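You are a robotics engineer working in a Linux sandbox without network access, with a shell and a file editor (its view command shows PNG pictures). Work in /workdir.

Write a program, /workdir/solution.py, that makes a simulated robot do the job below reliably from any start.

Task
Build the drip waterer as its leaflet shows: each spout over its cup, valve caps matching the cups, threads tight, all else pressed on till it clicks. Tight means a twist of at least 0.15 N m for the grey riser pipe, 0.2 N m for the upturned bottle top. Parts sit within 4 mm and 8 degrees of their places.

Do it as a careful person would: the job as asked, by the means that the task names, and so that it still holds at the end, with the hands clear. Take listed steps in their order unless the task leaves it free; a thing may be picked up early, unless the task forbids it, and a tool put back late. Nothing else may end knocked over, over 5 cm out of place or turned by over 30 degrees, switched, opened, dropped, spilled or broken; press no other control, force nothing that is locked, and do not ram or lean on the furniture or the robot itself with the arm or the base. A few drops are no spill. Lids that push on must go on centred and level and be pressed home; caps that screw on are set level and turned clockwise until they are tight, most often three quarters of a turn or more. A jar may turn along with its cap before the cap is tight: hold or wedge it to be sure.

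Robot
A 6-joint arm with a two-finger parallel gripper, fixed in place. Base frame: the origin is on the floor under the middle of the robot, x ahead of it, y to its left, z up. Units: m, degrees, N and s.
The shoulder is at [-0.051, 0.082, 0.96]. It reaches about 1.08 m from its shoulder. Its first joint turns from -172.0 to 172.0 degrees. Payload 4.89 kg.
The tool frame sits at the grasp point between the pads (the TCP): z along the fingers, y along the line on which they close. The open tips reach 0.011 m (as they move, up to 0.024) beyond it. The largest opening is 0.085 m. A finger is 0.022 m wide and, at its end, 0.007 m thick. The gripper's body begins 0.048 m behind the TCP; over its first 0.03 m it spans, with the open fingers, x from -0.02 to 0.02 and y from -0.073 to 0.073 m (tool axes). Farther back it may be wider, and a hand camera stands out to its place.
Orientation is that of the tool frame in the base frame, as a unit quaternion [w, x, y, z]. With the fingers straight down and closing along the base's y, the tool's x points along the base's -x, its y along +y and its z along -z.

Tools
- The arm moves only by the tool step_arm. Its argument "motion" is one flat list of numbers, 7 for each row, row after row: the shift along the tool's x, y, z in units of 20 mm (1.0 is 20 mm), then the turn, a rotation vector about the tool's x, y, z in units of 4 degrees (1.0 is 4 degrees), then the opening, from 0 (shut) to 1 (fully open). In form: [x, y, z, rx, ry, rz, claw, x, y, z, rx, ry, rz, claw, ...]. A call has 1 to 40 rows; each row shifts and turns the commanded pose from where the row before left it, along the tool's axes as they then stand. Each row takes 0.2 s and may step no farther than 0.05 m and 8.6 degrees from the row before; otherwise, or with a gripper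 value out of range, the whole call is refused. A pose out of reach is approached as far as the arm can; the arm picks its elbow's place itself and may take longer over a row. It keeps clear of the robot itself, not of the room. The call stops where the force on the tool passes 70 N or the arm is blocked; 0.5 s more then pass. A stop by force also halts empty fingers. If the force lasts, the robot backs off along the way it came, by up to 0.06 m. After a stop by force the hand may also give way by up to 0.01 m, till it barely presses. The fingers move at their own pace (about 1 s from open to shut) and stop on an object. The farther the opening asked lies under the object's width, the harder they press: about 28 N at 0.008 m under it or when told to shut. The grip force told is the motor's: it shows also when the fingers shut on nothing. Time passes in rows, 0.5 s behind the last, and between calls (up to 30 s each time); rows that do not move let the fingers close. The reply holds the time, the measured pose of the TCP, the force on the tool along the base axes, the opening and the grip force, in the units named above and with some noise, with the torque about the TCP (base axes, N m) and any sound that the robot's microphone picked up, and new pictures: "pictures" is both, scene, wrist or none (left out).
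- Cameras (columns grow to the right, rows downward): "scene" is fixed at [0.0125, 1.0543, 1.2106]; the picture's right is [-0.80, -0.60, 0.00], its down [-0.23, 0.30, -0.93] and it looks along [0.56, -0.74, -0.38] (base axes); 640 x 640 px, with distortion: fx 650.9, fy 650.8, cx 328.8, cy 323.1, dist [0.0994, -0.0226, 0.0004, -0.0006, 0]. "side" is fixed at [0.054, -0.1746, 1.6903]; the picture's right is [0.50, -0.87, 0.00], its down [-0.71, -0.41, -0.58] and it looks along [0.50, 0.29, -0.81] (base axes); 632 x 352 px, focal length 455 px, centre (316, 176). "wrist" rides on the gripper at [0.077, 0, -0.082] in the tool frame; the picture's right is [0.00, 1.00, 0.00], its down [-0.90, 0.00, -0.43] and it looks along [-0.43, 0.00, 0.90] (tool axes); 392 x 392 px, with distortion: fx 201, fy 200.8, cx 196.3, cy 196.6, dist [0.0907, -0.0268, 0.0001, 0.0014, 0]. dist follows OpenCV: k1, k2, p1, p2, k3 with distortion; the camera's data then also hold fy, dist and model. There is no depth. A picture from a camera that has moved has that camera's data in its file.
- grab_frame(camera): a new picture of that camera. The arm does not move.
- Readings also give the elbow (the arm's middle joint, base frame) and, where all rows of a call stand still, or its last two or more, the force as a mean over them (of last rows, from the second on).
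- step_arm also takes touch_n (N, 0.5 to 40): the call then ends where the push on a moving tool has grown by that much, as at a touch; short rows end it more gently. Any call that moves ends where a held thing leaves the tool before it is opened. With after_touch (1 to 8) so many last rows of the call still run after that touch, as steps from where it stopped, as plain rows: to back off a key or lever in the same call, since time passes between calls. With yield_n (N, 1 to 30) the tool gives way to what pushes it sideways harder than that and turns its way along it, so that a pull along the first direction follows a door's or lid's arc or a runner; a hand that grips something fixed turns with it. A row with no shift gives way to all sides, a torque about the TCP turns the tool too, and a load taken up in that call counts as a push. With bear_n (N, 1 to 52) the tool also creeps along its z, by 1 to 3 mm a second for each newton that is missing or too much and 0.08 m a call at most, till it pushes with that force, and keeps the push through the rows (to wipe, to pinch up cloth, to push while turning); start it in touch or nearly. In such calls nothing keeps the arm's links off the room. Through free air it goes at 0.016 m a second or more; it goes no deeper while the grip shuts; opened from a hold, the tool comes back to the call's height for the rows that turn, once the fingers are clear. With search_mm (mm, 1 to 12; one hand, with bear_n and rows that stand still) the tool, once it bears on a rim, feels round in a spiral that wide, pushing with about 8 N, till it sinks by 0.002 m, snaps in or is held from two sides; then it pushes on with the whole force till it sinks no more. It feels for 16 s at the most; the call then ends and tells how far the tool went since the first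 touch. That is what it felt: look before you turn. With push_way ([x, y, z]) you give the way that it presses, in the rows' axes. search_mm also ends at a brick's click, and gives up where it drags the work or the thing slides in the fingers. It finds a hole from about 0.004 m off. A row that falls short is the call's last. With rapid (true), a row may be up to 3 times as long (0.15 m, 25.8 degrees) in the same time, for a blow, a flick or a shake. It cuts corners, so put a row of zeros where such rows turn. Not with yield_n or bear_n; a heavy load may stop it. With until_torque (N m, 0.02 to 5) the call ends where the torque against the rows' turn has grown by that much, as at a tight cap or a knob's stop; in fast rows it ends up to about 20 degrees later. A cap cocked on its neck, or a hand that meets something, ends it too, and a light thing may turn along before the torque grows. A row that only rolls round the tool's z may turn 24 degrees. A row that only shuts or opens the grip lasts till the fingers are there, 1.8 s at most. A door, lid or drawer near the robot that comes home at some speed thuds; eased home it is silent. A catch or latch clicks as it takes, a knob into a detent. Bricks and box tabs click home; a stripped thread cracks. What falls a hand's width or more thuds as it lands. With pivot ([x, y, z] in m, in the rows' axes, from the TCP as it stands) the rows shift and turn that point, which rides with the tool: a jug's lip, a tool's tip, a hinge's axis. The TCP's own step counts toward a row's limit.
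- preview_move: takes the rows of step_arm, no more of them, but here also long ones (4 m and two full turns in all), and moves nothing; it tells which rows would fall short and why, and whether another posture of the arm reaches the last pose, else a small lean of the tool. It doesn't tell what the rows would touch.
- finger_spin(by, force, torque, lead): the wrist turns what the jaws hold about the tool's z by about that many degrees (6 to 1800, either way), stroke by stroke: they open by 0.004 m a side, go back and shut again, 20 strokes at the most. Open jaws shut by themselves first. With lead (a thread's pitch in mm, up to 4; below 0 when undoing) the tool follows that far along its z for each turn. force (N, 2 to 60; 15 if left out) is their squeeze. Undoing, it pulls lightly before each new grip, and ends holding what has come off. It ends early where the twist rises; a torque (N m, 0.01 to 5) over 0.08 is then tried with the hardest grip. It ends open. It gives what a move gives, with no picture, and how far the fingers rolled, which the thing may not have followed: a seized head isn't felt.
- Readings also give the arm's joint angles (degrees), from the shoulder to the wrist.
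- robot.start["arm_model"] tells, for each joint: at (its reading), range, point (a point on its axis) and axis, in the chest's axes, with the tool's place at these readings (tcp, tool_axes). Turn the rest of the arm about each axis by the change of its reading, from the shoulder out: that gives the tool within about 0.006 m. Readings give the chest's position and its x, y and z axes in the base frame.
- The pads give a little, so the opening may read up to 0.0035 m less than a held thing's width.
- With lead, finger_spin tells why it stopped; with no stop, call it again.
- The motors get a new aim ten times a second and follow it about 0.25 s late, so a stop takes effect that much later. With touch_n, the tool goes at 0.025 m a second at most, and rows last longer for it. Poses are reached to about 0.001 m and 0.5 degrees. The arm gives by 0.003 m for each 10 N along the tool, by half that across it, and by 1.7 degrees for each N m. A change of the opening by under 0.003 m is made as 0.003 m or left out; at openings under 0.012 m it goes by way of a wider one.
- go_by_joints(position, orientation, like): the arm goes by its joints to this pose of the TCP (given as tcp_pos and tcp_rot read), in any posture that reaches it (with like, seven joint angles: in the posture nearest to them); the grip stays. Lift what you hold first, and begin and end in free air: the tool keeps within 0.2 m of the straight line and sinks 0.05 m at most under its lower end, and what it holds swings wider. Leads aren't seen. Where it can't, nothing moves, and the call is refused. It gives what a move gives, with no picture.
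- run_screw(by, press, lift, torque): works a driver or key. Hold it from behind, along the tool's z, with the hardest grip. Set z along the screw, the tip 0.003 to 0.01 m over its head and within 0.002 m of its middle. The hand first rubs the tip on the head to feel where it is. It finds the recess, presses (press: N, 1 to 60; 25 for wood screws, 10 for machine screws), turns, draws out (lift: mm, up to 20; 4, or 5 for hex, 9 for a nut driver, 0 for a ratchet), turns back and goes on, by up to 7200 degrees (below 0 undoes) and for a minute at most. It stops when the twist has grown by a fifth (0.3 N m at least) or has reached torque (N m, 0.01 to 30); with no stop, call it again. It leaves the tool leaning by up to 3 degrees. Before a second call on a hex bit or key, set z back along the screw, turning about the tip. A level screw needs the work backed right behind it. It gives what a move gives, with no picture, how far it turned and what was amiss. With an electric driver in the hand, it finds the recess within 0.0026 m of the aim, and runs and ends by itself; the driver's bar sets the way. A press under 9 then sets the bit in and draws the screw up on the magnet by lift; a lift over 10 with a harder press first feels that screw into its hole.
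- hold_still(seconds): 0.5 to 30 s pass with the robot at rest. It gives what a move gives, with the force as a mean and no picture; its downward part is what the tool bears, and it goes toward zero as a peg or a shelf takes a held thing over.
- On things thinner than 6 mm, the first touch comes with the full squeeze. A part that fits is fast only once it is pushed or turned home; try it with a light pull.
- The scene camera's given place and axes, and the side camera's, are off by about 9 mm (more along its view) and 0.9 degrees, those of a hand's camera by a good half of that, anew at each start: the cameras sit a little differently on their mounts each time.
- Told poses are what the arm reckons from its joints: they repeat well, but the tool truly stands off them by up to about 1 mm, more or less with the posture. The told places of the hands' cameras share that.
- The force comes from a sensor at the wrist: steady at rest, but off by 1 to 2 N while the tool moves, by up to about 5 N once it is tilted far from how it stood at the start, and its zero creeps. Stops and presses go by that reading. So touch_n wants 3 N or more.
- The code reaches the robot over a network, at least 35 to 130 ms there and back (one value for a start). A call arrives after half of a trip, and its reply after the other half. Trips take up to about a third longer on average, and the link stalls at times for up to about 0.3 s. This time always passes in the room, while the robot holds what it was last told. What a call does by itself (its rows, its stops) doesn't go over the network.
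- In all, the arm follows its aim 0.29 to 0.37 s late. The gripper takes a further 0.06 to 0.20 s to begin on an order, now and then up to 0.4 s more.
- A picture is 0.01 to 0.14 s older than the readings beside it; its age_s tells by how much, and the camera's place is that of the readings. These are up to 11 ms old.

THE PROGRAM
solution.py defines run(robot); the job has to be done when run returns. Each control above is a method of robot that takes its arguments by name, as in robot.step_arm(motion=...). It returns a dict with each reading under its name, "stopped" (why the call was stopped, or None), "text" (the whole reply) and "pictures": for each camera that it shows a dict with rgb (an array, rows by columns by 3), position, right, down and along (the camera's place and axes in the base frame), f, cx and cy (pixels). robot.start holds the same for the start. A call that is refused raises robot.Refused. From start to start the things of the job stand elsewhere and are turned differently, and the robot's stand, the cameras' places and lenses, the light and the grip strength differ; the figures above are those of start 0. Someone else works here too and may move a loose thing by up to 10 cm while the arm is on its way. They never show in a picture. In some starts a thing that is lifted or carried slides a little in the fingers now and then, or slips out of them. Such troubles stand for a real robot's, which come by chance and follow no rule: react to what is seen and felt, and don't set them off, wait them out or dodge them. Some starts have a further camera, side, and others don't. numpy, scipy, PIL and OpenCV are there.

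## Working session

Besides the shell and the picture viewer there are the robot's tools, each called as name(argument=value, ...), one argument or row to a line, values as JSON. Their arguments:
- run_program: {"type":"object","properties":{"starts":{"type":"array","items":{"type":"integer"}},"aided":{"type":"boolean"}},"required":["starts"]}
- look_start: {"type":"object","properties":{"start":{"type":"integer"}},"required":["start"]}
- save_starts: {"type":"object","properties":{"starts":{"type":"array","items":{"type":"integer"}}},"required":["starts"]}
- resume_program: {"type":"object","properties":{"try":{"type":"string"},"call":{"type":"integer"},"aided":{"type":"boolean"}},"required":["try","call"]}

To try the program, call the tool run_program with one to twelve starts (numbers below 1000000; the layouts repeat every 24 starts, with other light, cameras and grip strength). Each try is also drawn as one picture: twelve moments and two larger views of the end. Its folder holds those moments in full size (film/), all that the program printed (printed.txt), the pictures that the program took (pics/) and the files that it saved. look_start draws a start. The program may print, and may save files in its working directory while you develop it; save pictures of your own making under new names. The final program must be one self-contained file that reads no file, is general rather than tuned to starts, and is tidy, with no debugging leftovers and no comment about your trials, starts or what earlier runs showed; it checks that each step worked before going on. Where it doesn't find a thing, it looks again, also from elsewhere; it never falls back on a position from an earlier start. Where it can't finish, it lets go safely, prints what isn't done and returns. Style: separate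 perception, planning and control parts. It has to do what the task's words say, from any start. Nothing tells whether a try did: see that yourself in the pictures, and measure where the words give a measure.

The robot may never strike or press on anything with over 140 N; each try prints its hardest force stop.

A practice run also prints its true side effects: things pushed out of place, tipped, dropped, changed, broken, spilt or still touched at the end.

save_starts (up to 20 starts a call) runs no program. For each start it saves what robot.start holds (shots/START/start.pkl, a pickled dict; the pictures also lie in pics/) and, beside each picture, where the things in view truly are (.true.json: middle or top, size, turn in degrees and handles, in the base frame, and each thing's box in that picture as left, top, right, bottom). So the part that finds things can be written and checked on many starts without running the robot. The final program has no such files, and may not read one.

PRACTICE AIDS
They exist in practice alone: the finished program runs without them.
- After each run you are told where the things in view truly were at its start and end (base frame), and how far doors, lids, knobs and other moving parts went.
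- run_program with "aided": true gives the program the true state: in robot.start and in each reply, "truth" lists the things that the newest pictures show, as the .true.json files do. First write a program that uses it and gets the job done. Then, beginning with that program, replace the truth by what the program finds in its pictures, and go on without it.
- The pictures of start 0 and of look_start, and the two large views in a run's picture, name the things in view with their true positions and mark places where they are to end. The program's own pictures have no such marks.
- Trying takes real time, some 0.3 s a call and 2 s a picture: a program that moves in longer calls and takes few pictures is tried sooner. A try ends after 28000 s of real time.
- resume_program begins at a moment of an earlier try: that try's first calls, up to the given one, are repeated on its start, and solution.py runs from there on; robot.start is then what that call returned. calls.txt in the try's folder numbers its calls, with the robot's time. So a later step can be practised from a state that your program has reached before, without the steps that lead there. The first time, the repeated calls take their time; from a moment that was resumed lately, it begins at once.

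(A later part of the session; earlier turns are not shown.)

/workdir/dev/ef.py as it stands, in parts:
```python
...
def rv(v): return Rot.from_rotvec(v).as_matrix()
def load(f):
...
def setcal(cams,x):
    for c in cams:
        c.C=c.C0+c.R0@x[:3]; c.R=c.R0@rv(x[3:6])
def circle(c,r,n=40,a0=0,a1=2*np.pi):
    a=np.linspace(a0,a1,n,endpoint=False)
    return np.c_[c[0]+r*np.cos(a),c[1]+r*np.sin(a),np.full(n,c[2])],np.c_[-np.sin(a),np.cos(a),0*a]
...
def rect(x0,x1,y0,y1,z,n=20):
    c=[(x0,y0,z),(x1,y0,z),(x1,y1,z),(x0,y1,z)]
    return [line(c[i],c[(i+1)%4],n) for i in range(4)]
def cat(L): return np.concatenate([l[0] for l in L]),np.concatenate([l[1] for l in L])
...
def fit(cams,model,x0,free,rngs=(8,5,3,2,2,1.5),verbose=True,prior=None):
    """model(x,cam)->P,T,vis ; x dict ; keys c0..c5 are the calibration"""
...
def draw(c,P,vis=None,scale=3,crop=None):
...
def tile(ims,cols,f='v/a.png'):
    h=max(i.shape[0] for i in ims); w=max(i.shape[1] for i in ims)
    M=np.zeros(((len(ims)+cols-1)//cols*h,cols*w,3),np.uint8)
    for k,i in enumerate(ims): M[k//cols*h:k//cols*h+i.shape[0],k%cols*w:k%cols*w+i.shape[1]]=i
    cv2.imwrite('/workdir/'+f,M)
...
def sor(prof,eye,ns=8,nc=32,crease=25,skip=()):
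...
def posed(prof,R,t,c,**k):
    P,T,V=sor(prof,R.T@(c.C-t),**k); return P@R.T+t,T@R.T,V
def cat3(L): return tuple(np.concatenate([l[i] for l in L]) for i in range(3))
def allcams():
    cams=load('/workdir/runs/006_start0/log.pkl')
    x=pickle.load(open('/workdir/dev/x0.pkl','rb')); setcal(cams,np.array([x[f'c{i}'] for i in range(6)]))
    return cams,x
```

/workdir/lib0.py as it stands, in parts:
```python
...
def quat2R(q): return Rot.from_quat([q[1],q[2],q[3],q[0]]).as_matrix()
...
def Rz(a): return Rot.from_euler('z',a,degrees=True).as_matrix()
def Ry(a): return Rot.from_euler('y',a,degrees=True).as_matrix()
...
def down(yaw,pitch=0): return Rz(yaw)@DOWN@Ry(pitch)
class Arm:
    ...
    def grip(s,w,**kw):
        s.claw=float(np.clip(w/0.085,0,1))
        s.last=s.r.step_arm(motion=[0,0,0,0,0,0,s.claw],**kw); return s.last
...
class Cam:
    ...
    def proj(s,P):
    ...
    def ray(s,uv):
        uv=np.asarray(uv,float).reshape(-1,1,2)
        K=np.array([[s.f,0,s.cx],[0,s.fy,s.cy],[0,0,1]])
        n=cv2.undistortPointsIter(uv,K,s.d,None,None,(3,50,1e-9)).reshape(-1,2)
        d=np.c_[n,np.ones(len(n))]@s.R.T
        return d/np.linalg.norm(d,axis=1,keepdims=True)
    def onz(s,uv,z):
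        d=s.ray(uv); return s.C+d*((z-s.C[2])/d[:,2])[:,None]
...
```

View /workdir/v/a.png

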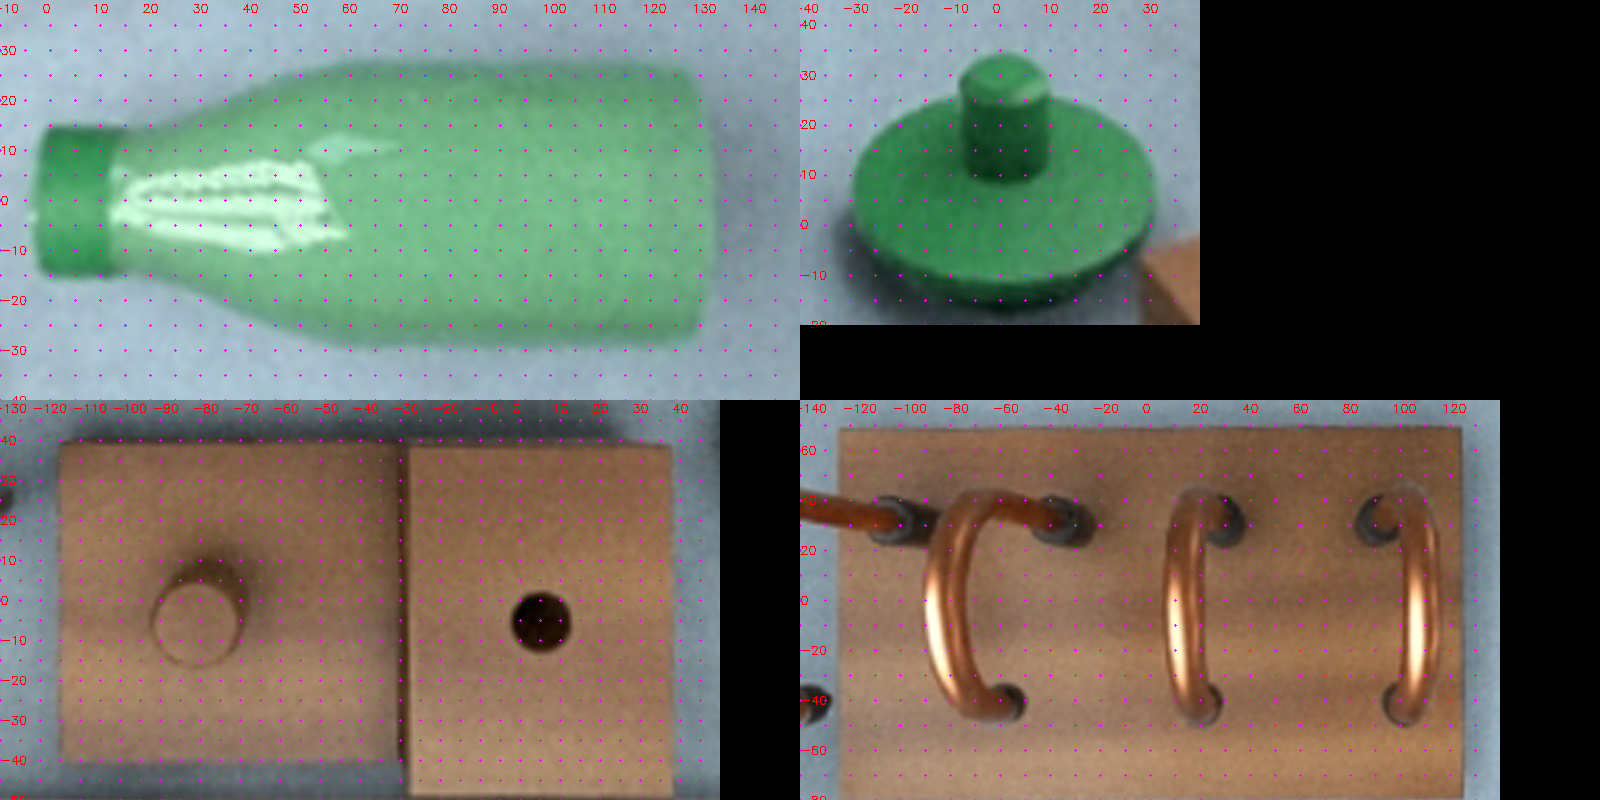

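```bash
cd /workdir/dev; cat > b6.py <<'E'
from ef import *
cams,xb=allcams()
Z=np.array([0,0,1.]); I=np.eye(3); ims=[]
def go(name,m,x,cs,pose,show,fixed=(),sc=4,crop=130):
    cc=[cams[i] for i in cs]
    x=fit(cc,m,x,pose,rngs=(6,4,3,2),verbose=False)
    print(name); x=fit(cc,m,x,[k for k in x if k not in fixed],rngs=(3,2,2,1.5,1.5,1.2))
    for i in show:
        P,T,V=m(x,cams[i]); ims.append(draw(cams[i],P,V,sc,crop))
    return x
def up(x): return np.array([x['x'],x['y'],0.72])
def lying(x): return Rz(np.degrees(x['a']))@Ry(90-np.degrees(x['e']))
go('cap',lambda x,c:posed([(0,0),(x['r'],0),(x['r'],x['h']),(0,x['h'])],I,up(x),c),dict(x=0.5,y=0.162,r=0.0113,h=0.021),[0,1,2,3,9,22,23,28,27,14],['x','y'],[28])
go('ycap',lambda x,c:posed([(0,0),(x['r'],0),(x['r'],x['h']),(0,x['h'])],I,up(x),c),dict(x=0.359,y=0.239,r=0.0113,h=0.021),[23,24,27,28],['x','y'],[])
go('drain',lambda x,c:posed([(0,0),(x['r'],0),(x['r'],x['h']-0.001),(x['r']-0.001,x['h']),(0,x['h'])],I,up(x),c),dict(x=0.4,y=0.162,r=0.010,h=0.020),[23,27,28],['x','y'],[28])
go('strainer',lambda x,c:posed([(0,0),(x['r0'],0),(x['r0'],x['z0']),(x['r'],x['z0']),(x['r'],x['h']-0.002),(x['r']-0.002,x['h']),(0,x['h'])],I,up(x),c),dict(x=0.645,y=0.45,r0=0.0055,z0=0.024,r=0.0085,h=0.041),[12,13,15,16,17,32],['x','y'],[15])
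go('cup',lambda x,c:posed([(0,0),(x['r0'],0),(x['r1'],0.012),(x['r2'],0.024),(x['r3'],0.036),(x['r4'],x['h']),(x['r4']-0.002,x['h']),(x['r4']-0.002,x['h']-0.006),(0,x['h']-0.006)],I,up(x),c,skip=(6,)),dict(x=0.526,y=0.545,r0=0.02,r1=0.023,r2=0.026,r3=0.027,r4=0.027,h=0.05),[16,17,18,20,21,24,25,26],['x','y'],[25,20])
go('wcup',lambda x,c:posed([(0,0),(x['r0'],0),(x['r1'],0.012),(x['r2'],0.024),(x['r3'],0.036),(x['r4'],x['h']),(x['r4']-0.002,x['h']),(x['r4']-0.002,x['h']-0.006),(0,x['h']-0.006)],I,up(x),c,skip=(6,)),dict(x=0.41,y=0.498,r0=0.02,r1=0.023,r2=0.026,r3=0.027,r4=0.027,h=0.05),[20,21,22,24,25,26],['x','y'],[25])
go('lid',lambda x,c:posed([(0,0),(x['r0'],0),(x['r0'],x['z0']),(x['r'],x['z0']),(x['r'],x['z1']),(x['k'],x['z2']),(x['k'],x['h']-0.001),(x['k']-0.001,x['h']),(0,x['h'])],I,up(x),c),dict(x=0.6314,y=0.6691,r0=0.025,z0=0.005,r=0.03,z1=0.008,z2=0.012,k=0.009,h=0.028),[15,16,17,18,19,21],['x','y'],[19,18],fixed=('r0',))
go('pipe',lambda x,c:posed([(x['b0'],0.01),(x['b0'],0),(x['r0'],0),(x['r0'],x['z0']),(x['r1'],x['z0']),(x['r1'],x['z1']),(x['r2'],x['z1']),(x['r2'],x['z2']),(x['r3'],x['z2']),(x['r3'],x['h']),(x['b1'],x['h']),(x['b1'],0.1),(0,0.1),(0,0.01)],lying(x),np.array([x['x'],x['y'],x['z']]),c),dict(x=0.425,y=0.383,z=0.736,a=np.radians(-44),e=-0.03,b0=0.008,r0=0.016,z0=0.03,r1=0.0125,z1=0.095,r2=0.0135,z2=0.098,r3=0.010,h=0.11,b1=0.006),[22,23,24,26,27,3,4],['x','y','a'],[22,24],sc=2.2)
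zs=[0.022,0.034,0.046,0.058,0.07]
go('bottle',lambda x,c:posed([(0,0),(x['r0'],0),(x['r0'],x['z0']),(x['r1'],x['z0'])]+[(x[f'q{i}'],z) for i,z in enumerate(zs)]+[(x['r'],x['h']),(0,x['h'])],lying(x),np.array([x['x'],x['y'],x['z']]),c),dict(x=0.558,y=0.6385,z=0.748,a=np.radians(162.5),e=0.,r0=0.015,z0=0.014,r1=0.014,q0=0.0145,q1=0.02,q2=0.025,q3=0.027,q4=0.0275,r=0.0275,h=0.13),[16,18,19,20,21,26],['x','y','a'],[20,21],sc=2.2)
def box(x0,x1,y0,y1,z,e):
    P,T=cat(rect(x0,x1,y0,y1,z,20)); N=np.c_[T[:,1],-T[:,0],0*T[:,0]]
    return P,T,np.where(((e-P)*N).sum(1)<0,1,0.3)
def block(x,c):
    R=Rz(np.degrees(x['a'])); t=up(x); e=R.T@(c.C-t)
    a=box(x['x0'],x['x1'],-x['w'],x['w'],x['z0'],e); a[2][20:40]=0
    P,T,V=cat3([a,box(x['x1'],x['x2'],-x['w'],x['w'],x['z1'],e),circle((0,0,x['z1']),x['hr'])+(np.ones(40),)])
    return cat3([(P@R.T+t,T@R.T,V),posed([(0,x['z0']),(x['pr'],x['z0']),(x['pr'],x['ph']),(0,x['ph'])],R,t+R@[x['px'],0,0],c,skip=(1,))])
go('block',block,dict(x=0.6706,y=0.5852,a=np.pi/2,x0=-0.116,x1=-0.03,x2=0.03,w=0.04,z0=0.01,z1=0.03,hr=0.0065,px=-0.0775,pr=0.01,ph=0.028),[15,16,17,18,19,20,21,32],['x','y','a'],[16],sc=2.2)
def spout(x,c,R,t):
    e=R.T@(c.C-t); L=[sor([(0,0),(x['cr'],0),(x['cr'],x['ch']-0.001),(x['cr']-0.001,x['ch']),(0,x['ch'])],e,ns=5,nc=16)]
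    P,T,V=sor([(0,x['nz']),(0.001,x['nz']),(x['nr'],x['nz']+0.007),(x['nr'],x['nz1']),(0,x['nz1'])],e-[2*x['R'],0,0],ns=3,nc=12); L.append((P+[2*x['R'],0,0],T,V))
    a=np.linspace(0,np.pi,24); z=np.linspace(x['ch']+0.004,x['H'],12)
    C=np.r_[np.c_[0*z,0*z,z],np.c_[x['R']*(1-np.cos(a)),0*a,x['H']+x['R']*np.sin(a)]]; T=np.r_[np.tile([0,0,1.],(12,1)),np.c_[np.sin(a),0*a,np.cos(a)]]
    n=np.cross(T,e-C); s=np.linalg.norm(n,axis=1); n/=s[:,None]; v=(s/np.linalg.norm(e-C,axis=1)>0.4)*1.0
    L+=[(C+n*x['r'],T,v),(C-n*x['r'],T,v)]
    P,T,V=cat3(L); return P@R.T+t,T@R.T,V
def rack(x,c):
    R=Rz(np.degrees(x['a'])); t=up(x); e=R.T@(c.C-t)
    P,T,V=box(x['x0'],x['x1'],-x['w'],x['w'],x['z0'],e)
    return cat3([(P@R.T+t,T@R.T,V)]+[spout(x,c,R@Ry(np.degrees(x['tilt'])),t+R@[0,(i-1.5)*x['p'],x['z0']]) for i in range(4)])
go('rack',rack,dict(x=0.637,y=-0.178,a=np.radians(70),x0=-0.038,x1=0.11,w=0.125,z0=0.012,p=0.06,cr=0.009,ch=0.024,nz=0.06,nr=0.0055,nz1=0.072,R=0.03,H=0.076,r=0.005,tilt=0.01),[29,30,31,32][:4],['x','y','a'],[29,31],sc=1.6)
tile(ims,6)
E
python3 b6.py
```

```text
cap
n 481 mad px 0.31495725782078143 {'x': 0.50035, 'y': 0.16231, 'r': 0.01127, 'h': 0.01984}
ycap
n 251 mad px 0.3673136111303951 {'x': 0.35966, 'y': 0.23931, 'r': 0.01115, 'h': 0.01991}
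drain
n 280 mad px 0.3392762624457277 {'x': 0.40047, 'y': 0.16155, 'r': 0.00972, 'h': 0.01979}
strainer
n 578 mad px 0.3291082329239179 {'x': 0.64635, 'y': 0.45038, 'r0': 0.0045, 'z0': 0.02461, 'r': 0.00819, 'h': 0.04087}
cup
n 654 mad px 0.3009333489554787 {'x': 0.52884, 'y': 0.54733, 'r0': 0.01973, 'r1': 0.02346, 'r2': 0.02672, 'r3': 0.02615, 'r4': 0.02535, 'h': 0.05295}
wcup
n 468 mad px 0.3303011284131291 {'x': 0.4111, 'y': 0.4983, 'r0': 0.01987, 'r1': 0.02333, 'r2': 0.02654, 'r3': 0.02707, 'r4': 0.02462, 'h': 0.0522}
lid
n 771 mad px 0.25674462527377556 {'x': 0.63205, 'y': 0.66848, 'z0': 0.0044, 'r': 0.02991, 'z1': 0.01068, 'z2': 0.01202, 'k': 0.00885, 'h': 0.02993}
pipe
n 1033 mad px 0.3085592211797311 {'x': 0.42657, 'y': 0.3827, 'z': 0.7372, 'a': -0.76814, 'e': -0.04579, 'b0': 0.00861, 'r0': 0.01594, 'z0': 0.02979, 'r1': 0.01205, 'z1': 0.09328, 'r2': 0.01392, 'z2': 0.09736, 'r3': 0.01061, 'h': 0.10921, 'b1': 0.0064}Traceback (most recent call last):
  File "/workdir/dev/b6.py", line 20, in <module>
    go('pipe',lambda x,c:posed([(x['b0'],0.01),(x['b0'],0),(x['r0'],0),(x['r0'],x['z0']),(x['r1'],x['z0']),(x['r1'],x['z1']),(x['r2'],x['z1']),(x['r2'],x['z2']),(x['r3'],x['z2']),(x['r3'],x['h']),(x['b1'],x['h']),(x['b1'],0.1),(0,0.1),(0,0.01)],lying(x),np.array([x['x'],x['y'],x['z']]),c),dict(x=0.425,y=0.383,z=0.736,a=np.radians(-44),e=-0.03,b0=0.008,r0=0.016,z0=0.03,r1=0.0125,z1=0.095,r2=0.0135,z2=0.098,r3=0.010,h=0.11,b1=0.006),[22,23,24,26,27,3,4],['x','y','a'],[22,24],sc=2.2)
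    ~~^^^^^^^^^^^^^^^^^^^^^^^^^^^^^^^^^^^^^^^^^^^^^^^^^^^^^^^^^^^^^^^^^^^^^^^^^^^^^^^^^^^^^^^^^^^^^^^^^^^^^^^^^^^^^^^^^^^^^^^^^^^^^^^^^^^^^^^^^^^^^^^^^^^^^^^^^^^^^^^^^^^^^^^^^^^^^^^^^^^^^^^^^^^^^^^^^^^^^^^^^^^^^^^^^^^^^^^^^^^^^^^^^^^^^^^^^^^^^^^^^^^^^^^^^^^^^^^^^^^^^^^^^^^^^^^^^^^^^^^^^^^^^^^^^^^^^^^^^^^^^^^^^^^^^^^^^^^^^^^^^^^^^^^^^^^^^^^^^^^^^^^^^^^^^^^^^^^^^^^^^^^^^^^^^^^^^^^^^^^^^^^^^^^^^^^^^^^^^^^^^^^^^^^^^^^^^^^^^^^^^^^^^^^^^^^^^^^^^^^^^^^^^^^^^^^^^^^^^^^^^^^^^^^^^^^^^^^^^^^
  File "/workdir/dev/b6.py", line 9, in go
    P,T,V=m(x,cams[i]); ims.append(draw(cams[i],P,V,sc,crop))
                                   ~~~~^^^^^^^^^^^^^^^^^^^^^
  File "/workdir/dev/ef.py", line 73, in draw
    m=((np.median(uv,0)+.5)*scale).astype(int); im=cv2.copyMakeBorder(im,crop,crop,crop,crop,0); m=np.clip(m,0,392*scale); im=im[m[1]:m[1]+2*crop,m[0]:m[0]+2*crop]
                                                                                                                              ~~^^^^^^^^^^^^^^^^^^^^^^^^^^^^^^^^^^^
TypeError: slice indices must be integers or None or have an __index__ method
```

View /workdir/v/a.png

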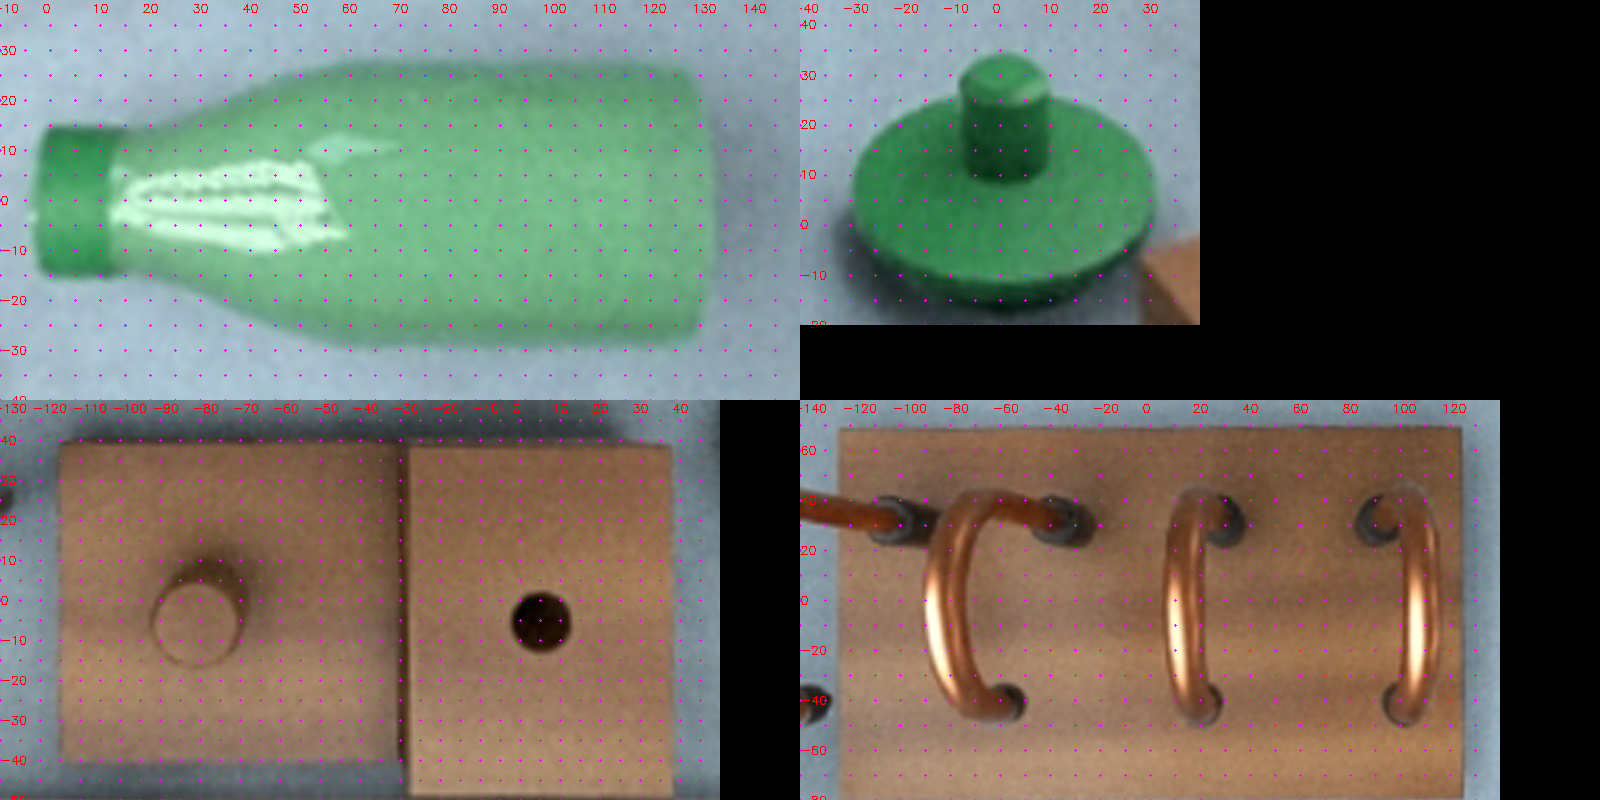

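```bash
cd /workdir/dev; sed -i 's/m=np.clip(m,0,392\*scale)/m=np.clip(m,0,int(392*scale))/' ef.py; python3 b6.py 2>&1 | tail -7 | cut -c1-400
```

```text
n 1033 mad px 0.3085592211797311 {'x': 0.42657, 'y': 0.3827, 'z': 0.7372, 'a': -0.76814, 'e': -0.04579, 'b0': 0.00861, 'r0': 0.01594, 'z0': 0.02979, 'r1': 0.01205, 'z1': 0.09328, 'r2': 0.01392, 'z2': 0.09736, 'r3': 0.01061, 'h': 0.10921, 'b1': 0.0064}
bottle
n 682 mad px 0.19387652557665142 {'x': 0.55768, 'y': 0.63851, 'z': 0.7493, 'a': 2.82871, 'e': -0.00532, 'r0': 0.01508, 'z0': 0.01412, 'r1': 0.01479, 'q0': 0.01506, 'q1': 0.02053, 'q2': 0.02553, 'q3': 0.02854, 'q4': 0.02854, 'r': 0.02766, 'h': 0.12746}
block
n 1371 mad px 0.1645258879505932 {'x': 0.67099, 'y': 0.58531, 'a': 1.57016, 'x0': -0.11487, 'x1': -0.02973, 'x2': 0.02981, 'w': 0.03965, 'z0': 0.0117, 'z1': 0.02972, 'hr': 0.00661, 'px': -0.07787, 'pr': 0.01058, 'ph': 0.03065}
rack
n 2378 mad px 0.31334815055463633 {'x': 0.63701, 'y': -0.17754, 'a': 1.22445, 'x0': -0.0396, 'x1': 0.10964, 'w': 0.12467, 'z0': 0.01191, 'p': 0.05994, 'cr': 0.00865, 'ch': 0.02623, 'nz': 0.06039, 'nr': 0.00584, 'nz1': 0.07699, 'R': 0.02989, 'H': 0.07512, 'r': 0.0048, 'tilt': 0.02831}
```

View /workdir/v/a.png

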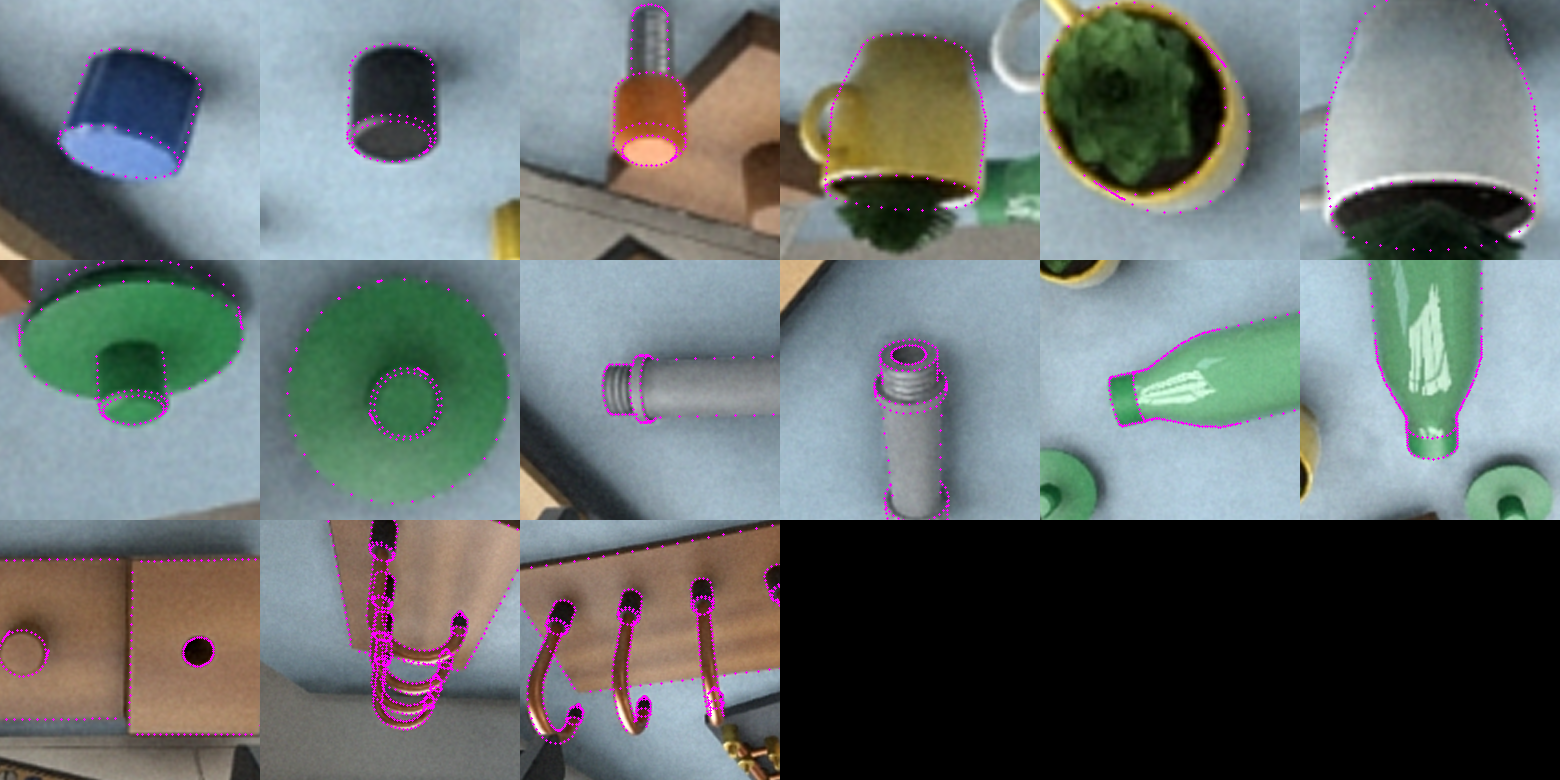

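```bash
cd /workdir/dev; cat > b7.py <<'E'
from ef import *
cams,xb=allcams()
c4=load('/workdir/runs/005_start24/log.pkl')
old=[]
for tag,cam,r in pickle.load(open('/workdir/runs/004_start0/log.pkl','rb')):
    c=Cam(r['pictures']['wrist']); c.C0=c.C.copy(); c.R0=c.R.copy(); old.append(c)
setcal(old,np.array([xb[f'c{i}'] for i in range(6)]))
d=pickle.load(open('/workdir/shots/0/start.pkl','rb')); sc=Cam(d['pictures']['scene']); sd=Cam(d['pictures']['side'])
def tri(obs):
    A=np.zeros((3,3));b=np.zeros(3)
    for c,uv in obs:
        d=c.ray(uv)[0]; M=np.eye(3)-np.outer(d,d); A+=M; b+=M@c.C
    return np.linalg.solve(A,b)
print('foot R',old[2].onz([((1339-1254)/1.6,287/1.6)],0.72),'foot L',old[2].onz([((1772-1254)/1.6,287/1.6)],0.72))
print('top R',tri([(sc,(205,218)),(sd,(319,37))]),'foot L',sc.onz([(51,493)],0.72))
print('table',sc.onz([(628,316),(391,270)],0.72),sd.onz([(567,202),(175,53)],0.72))
print('table near L',cams[20].onz([((1382-940)/1.2,(1200-940)/1.2)],0.72))
print('sill',tri([(sc,(426,187)),(sd,(631,163))]))
ims=[cv2.resize(cams[-1].rgb[...,::-1],None,fx=2,fy=2),cv2.resize(cams[-2].rgb[100:250,60:260,::-1],None,fx=5,fy=5,interpolation=cv2.INTER_CUBIC)]
tile(ims,2)
E
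python3 b7.py
```

```text
foot R [[0.7276 0.2756 0.72  ]] foot L [[0.7298 0.7039 0.72  ]]
top R [0.8749 0.2878 0.9548] foot L [[0.6775 0.7289 0.72  ]]
table [[ 0.2824 -0.2934  0.72  ]
 [ 0.825  -0.2705  0.72  ]] [[ 0.8998 -0.4182  0.72  ]
 [ 0.8528  0.8122  0.72  ]]
table near L [[0.3182 0.8192 0.72  ]]
sill [ 0.8715 -0.4691  0.9071]
```

View /workdir/v/a.png

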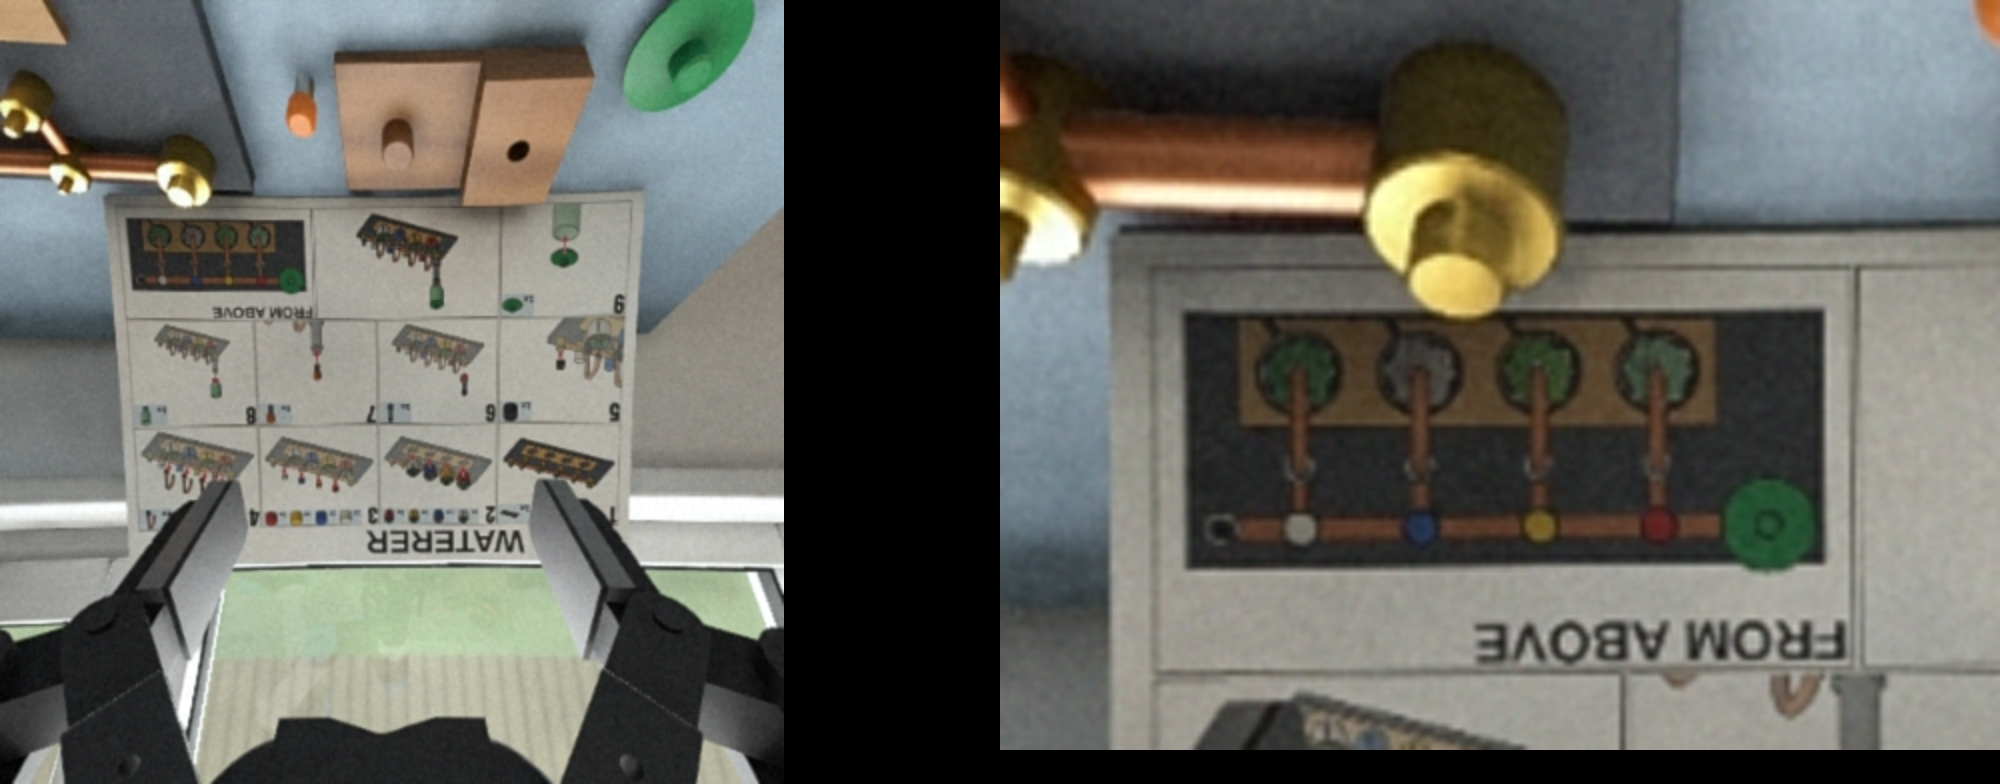

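```bash
cd /workdir/dev; cat > b8.py <<'E'
from ef import *
cams,xb=allcams()
old=[]
for tag,cam,r in pickle.load(open('/workdir/runs/004_start0/log.pkl','rb')):
    c=Cam(r['pictures']['wrist']); c.C0=c.C.copy(); c.R0=c.R.copy(); c.mask=cams[0].mask; old.append(c)
setcal(old,np.array([xb[f'c{i}'] for i in range(6)]))
d=pickle.load(open('/workdir/shots/0/start.pkl','rb')); sd=Cam(d['pictures']['side']); sd.mask=np.ones(sd.rgb.shape[:2],np.uint8)
def tomo(cs,y0,y1):
    xs=np.arange(0.7,1.1,0.0005); zs=np.arange(1.05,0.68,-0.0005); Zg,X=np.meshgrid(zs,xs,indexing='ij')
    A=np.zeros(X.shape)
    for c in cs:
        g=c.rgb.astype(np.float32); S=0;N=0
        for y in np.linspace(y0,y1,15):
            uv=c.proj(np.stack([X,X*0+y,Zg],-1)).astype(np.float32)
            m=cv2.remap(c.mask,uv[...,0],uv[...,1],0).astype(np.float32)
            S=S+cv2.remap(np.log(g.mean(2)+10),uv[...,0],uv[...,1],1)*m; N=N+m
        I=cv2.GaussianBlur(S/np.maximum(N,1e-3),(0,0),1); ok=cv2.erode((N>1).astype(np.uint8),np.ones((9,9)))
        A+=np.minimum(np.hypot(*np.gradient(I))*ok,0.025)
    im=cv2.cvtColor(np.clip(A/A.max()*330,0,255).astype(np.uint8),cv2.COLOR_GRAY2BGR)
    for x in np.arange(0.7,1.1,0.02):
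        for z in np.arange(0.7,1.05,0.02): cv2.circle(im,(int((x-0.7)/0.0005),int((1.05-z)/0.0005)),1,(0,255,255),-1)
    for x in np.arange(0.7,1.1,0.04): cv2.putText(im,f'{x:.2f}',(int((x-0.7)/0.0005)-14,12),0,0.4,(0,0,255),1)
    for z in np.arange(0.72,1.05,0.04): cv2.putText(im,f'{z:.2f}',(0,int((1.05-z)/0.0005)+4),0,0.4,(0,0,255),1)
    return im
tile([tomo([cams[i] for i in (9,10,11,29,34)]+[old[1],old[3],sd],-0.15,0.22),tomo([cams[i] for i in (12,33,34)]+old[:3],0.35,0.62)],2)
E
python3 b8.py
```

```text
(no output)
```

View /workdir/v/a.png

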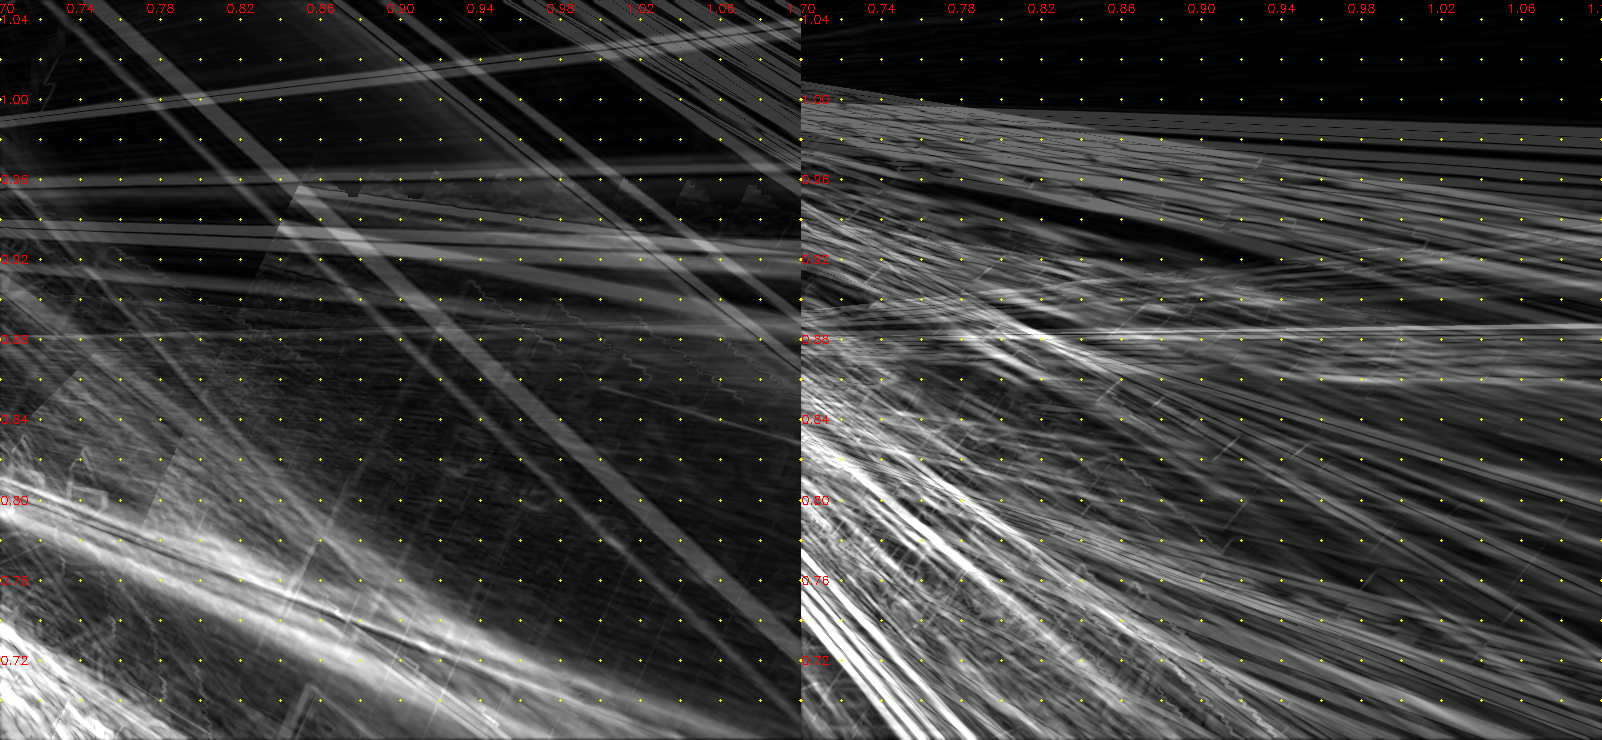

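```bash
cd /workdir/dev; cat > k1.py <<'E'
from ef import *
for f in ['006_start0','005_start24','005_start25','005_start27']:
    cams=load(f'/workdir/runs/{f}/log.pkl')
    Rs=[quat2R(c.d0['tcp_rot']) for c in cams]
    M=Rot.from_matrix([R.T@c.R for R,c in zip(Rs,cams)]).mean().as_matrix()
    Rs=[c.R@M.T for c in cams]
    D=np.array([c.C-c.d0['tcp_pos'] for c in cams])
    if f=='006_start0':
        A=np.concatenate([np.c_[R,np.eye(3)] for R in Rs]); s=np.linalg.lstsq(A,D.ravel(),rcond=None)[0]; m=s[:3]
        print(s*1000,(A@s-D.ravel()).reshape(-1,3).std(0)*1000); print(M)
    b=np.array([d-R@m for d,R in zip(D,Rs)])*1000; print(f,b.mean(0),b.std(0))
    st=pickle.load(open(f'/workdir/shots/{int(f.split("start")[1])%24}/start.pkl','rb')); am=st['arm_model']
    def fk(q):
        R=np.eye(3); t=np.zeros(3)
        for a,p,d in zip(am['axis'],am['point'],np.radians(np.array(q)-am['at'])):
            Rj=rv(np.array(a)*d); t=t+R@(p-Rj@p); R=R@Rj
        return R@am['tcp']+t+[0,0,0.96],R@np.array(am['tool_axes']).T
    E=np.array([fk(c.d0['joint angles'])[0]-c.d0['tcp_pos'] for c in cams])*1000; print('fk',E.mean(0),E.std(0))
    P,R=fk([0]*7); print(P,R.ravel())
R=np.eye(3); t=np.zeros(3)
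for a,p,d in zip(am['axis'],am['point'],np.radians(-np.array(am['at']))):
    print(R@p+t,R@a); Rj=rv(np.array(a)*d); t=t+R@(p-Rj@p); R=R@Rj
E
python3 k1.py
```

```text
[ 76.9383  -0.0729 -81.3396   0.5347   0.3982  -0.1062] [0.1608 0.1396 0.2352]
[[ 0.0001 -0.9027 -0.4302]
 [ 1.     -0.0001  0.0005]
 [-0.0006 -0.4302  0.9027]]
006_start0 [ 0.5347  0.3982 -0.1062] [0.1608 0.1396 0.2352]
fk [ 0.0508 -0.0178  0.0144] [0.297  0.3494 0.3646]
[0.1599 0.3761 1.777 ] [-1.     -0.0001  0.      0.     -0.0001  1.     -0.0001  1.      0.0001]
005_start24 [-0.5413 -0.6235 -0.053 ] [0.113  0.2    0.1812]
fk [-0.1016 -0.1584 -0.2404] [0.2776 0.3006 0.487 ]
[0.1599 0.3761 1.777 ] [-1.     -0.0001  0.      0.     -0.0001  1.     -0.0001  1.      0.0001]
005_start25 [-0.3372 -0.6633  0.105 ] [0.0971 0.1874 0.1162]
fk [ 0.0628 -0.0622  0.0126] [0.2378 0.1891 0.2209]
[0.1602 0.376  1.7769] [-1.      0.      0.      0.      0.0001  1.      0.      1.     -0.0001]
005_start27 [-0.4491 -0.0196  0.0363] [0.1906 0.1802 0.1504]
fk [0.0248 0.0852 0.1851] [0.2869 0.2036 0.3736]
[0.16   0.3761 1.777 ] [-1.     -0.0002 -0.0001 -0.0001  0.      1.     -0.0002  1.     -0.    ]
[0.06 0.   0.  ] [0. 0. 1.]
[0.06  0.138 0.   ] [-0.0001  1.      0.    ]
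[0.06  0.138 0.   ] [0. 0. 0.]
[0.06  0.007 0.425] [-0.0001  1.     -0.    ]
[0.0599 0.007  0.817 ] [ 0.0001 -1.     -0.    ]
[0.0599 0.134  0.817 ] [-1.     -0.0001 -0.0002]
[0.1599 0.2341 0.817 ] [-0.0001  1.     -0.    ]
```

```bash
cd /workdir; cat > ex0.py <<'E'
import sys; sys.path.insert(0,'/workdir')
from lib0 import *
np.set_printoptions(precision=4,suppress=True,linewidth=200)
BIAS=np.array([0.00053,0.0004,-0.0001])
KNOWN={'time_s','tcp_pos','tcp_rot','ft_force','torque','opening','finger_force','joint angles','elbow',"joints allow a turn about the tool's z of",'chest position','chest axes'}
def extra(r): return ' | '.join(l for l in r['text'].split('\n') if l.split(':')[0] not in KNOWN)
class X(Arm):
    def sync(s):
        s.p=np.array(s.last['tcp_pos'])+BIAS; s.R=quat2R(s.last['tcp_rot'])
    def say(s,tag):
        r=s.last; R=quat2R(r['tcp_rot'])
        print(f"{tag} t={r['time_s']} p={np.round((np.array(r['tcp_pos'])+BIAS)*1000,1)} z={np.round(R[:2,2],3)} F={r['ft_force']} T={r['torque']} o={r['opening']} ff={r['finger_force']} q6={r['joint angles'][-1]} {extra(r)}")
    def mv(s,p,R=None,tag=None,**k):
        s.sync(); r=s.go(p,R,**k); 
        if tag or extra(r): s.say(tag or '')
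        s.sync(); return r
    def fine(s,p,R,n=2,tag=None):
        for i in range(n): s.mv(p,R,tag)
    def call(s,tag,rows,**k):
        s.last=s.r.step_arm(motion=[float(x) for r in rows for x in list(r)+[s.claw]],**k); s.say(tag); s.sync(); return s.last
    def over(s,p,R,z=0.95):
        s.mv([s.p[0],s.p[1],max(z,s.p[2])]); s.mv([p[0],p[1],z],R); s.mv(p,R)
    def shot(s,tag,cam='wrist'):
        r=s.r.grab_frame(camera=cam); s.log.append((tag,dict(s.last,pictures=None),r['pictures'][cam],r.get('truth')))
        pickle.dump(s.log,open('log.pkl','wb')); return r
RB=Rz(-91.994); OB=np.array([0.62028,0.20402,0.72])
def B(x,y,z): return OB+RB@[x,y,z]
STILL=[0]*6
E
cat > solution.py <<'E'
import sys; sys.path.insert(0,'/workdir')
from ex0 import *
def run(robot):
    a=X(robot)
    a.over([0.5,0.05,0.8],down(0)); a.say('arrive'); a.fine([0.5,0.05,0.8],down(0),4,'fine')
    a.call('still',[STILL]*3)
    a.mv([0.5,0.05,0.75],down(0)); a.call('touch open',[[0,0,0.1,0,0,0]]*20,touch_n=4); a.call('still',[STILL]*3); a.shot('open')
    for w in (0.06,0.04,0.023,0.01):
        a.mv([0.5,0.05,0.755],down(0)); a.grip(w); a.say('grip'); a.call('touch %s'%w,[[0,0,0.1,0,0,0]]*20,touch_n=4); a.call('still',[STILL]*3); a.shot('w')
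    a.mv([0.5,0.05,0.8],down(0)); a.grip(0.075)
    # white cup, handle at -23, to hole 3 with handle at -152
    c=np.array([0.4111,0.4983,0.72])
    a.over(c+[0,0,0.11],down(-23+0)); a.shot('pre'); a.fine(c+[0,0,0.045],down(-23),2); a.grip(0.052); a.say('grip'); a.grip(0.04); a.say('grip'); a.shot('held')
    a.mv(c+[0,0,0.2]); a.say('lifted'); a.shot('held')
    h=B(0.13,-0.0417,0.016)
    a.over(h+[0,0,0.075],down(-152)); a.fine(h+[0,0,0.06],down(-152),2,'fine'); a.shot('place'); 
    a.call('touch',[[0,0,0.1,0,0,0]]*20,touch_n=4); a.call('still',[STILL]*3)
    a.call('bear',[STILL]*10,bear_n=12); a.call('bear',[STILL]*10,bear_n=25)
    a.grip(0.07); a.say('open'); a.mv(h+[0,0,0.15],tag='up'); a.shot('after')
    # blue cap on valve 2
    c=np.array([0.50035,0.16231,0.72]); a.grip(0.04)
    a.over(c+[0,0,0.06],down(0)); a.shot('pre'); a.fine(c+[0,0,0.026],down(0),2); a.grip(0.0); a.say('grip'); a.shot('held')
    h=B(0.055,0.056,0.043)
    a.over(h+[0,0,0.06],down(0)); a.fine(h+[0,0,0.043],down(0),2,'fine'); a.shot('place')
    a.call('touch',[[0,0,0.1,0,0,0]]*20,touch_n=4); a.call('still',[STILL]*3)
    for f in (6,10,15,20,25,30,35,40,45):
        r=a.call('bear %d'%f,[STILL]*5,bear_n=f)
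        if 'click' in r['text']: break
    a.shot('pressed'); a.grip(0.04); a.say('open'); a.mv(h+[0,0,0.1],tag='up'); a.shot('after')
E
```

```text
(no output)
```

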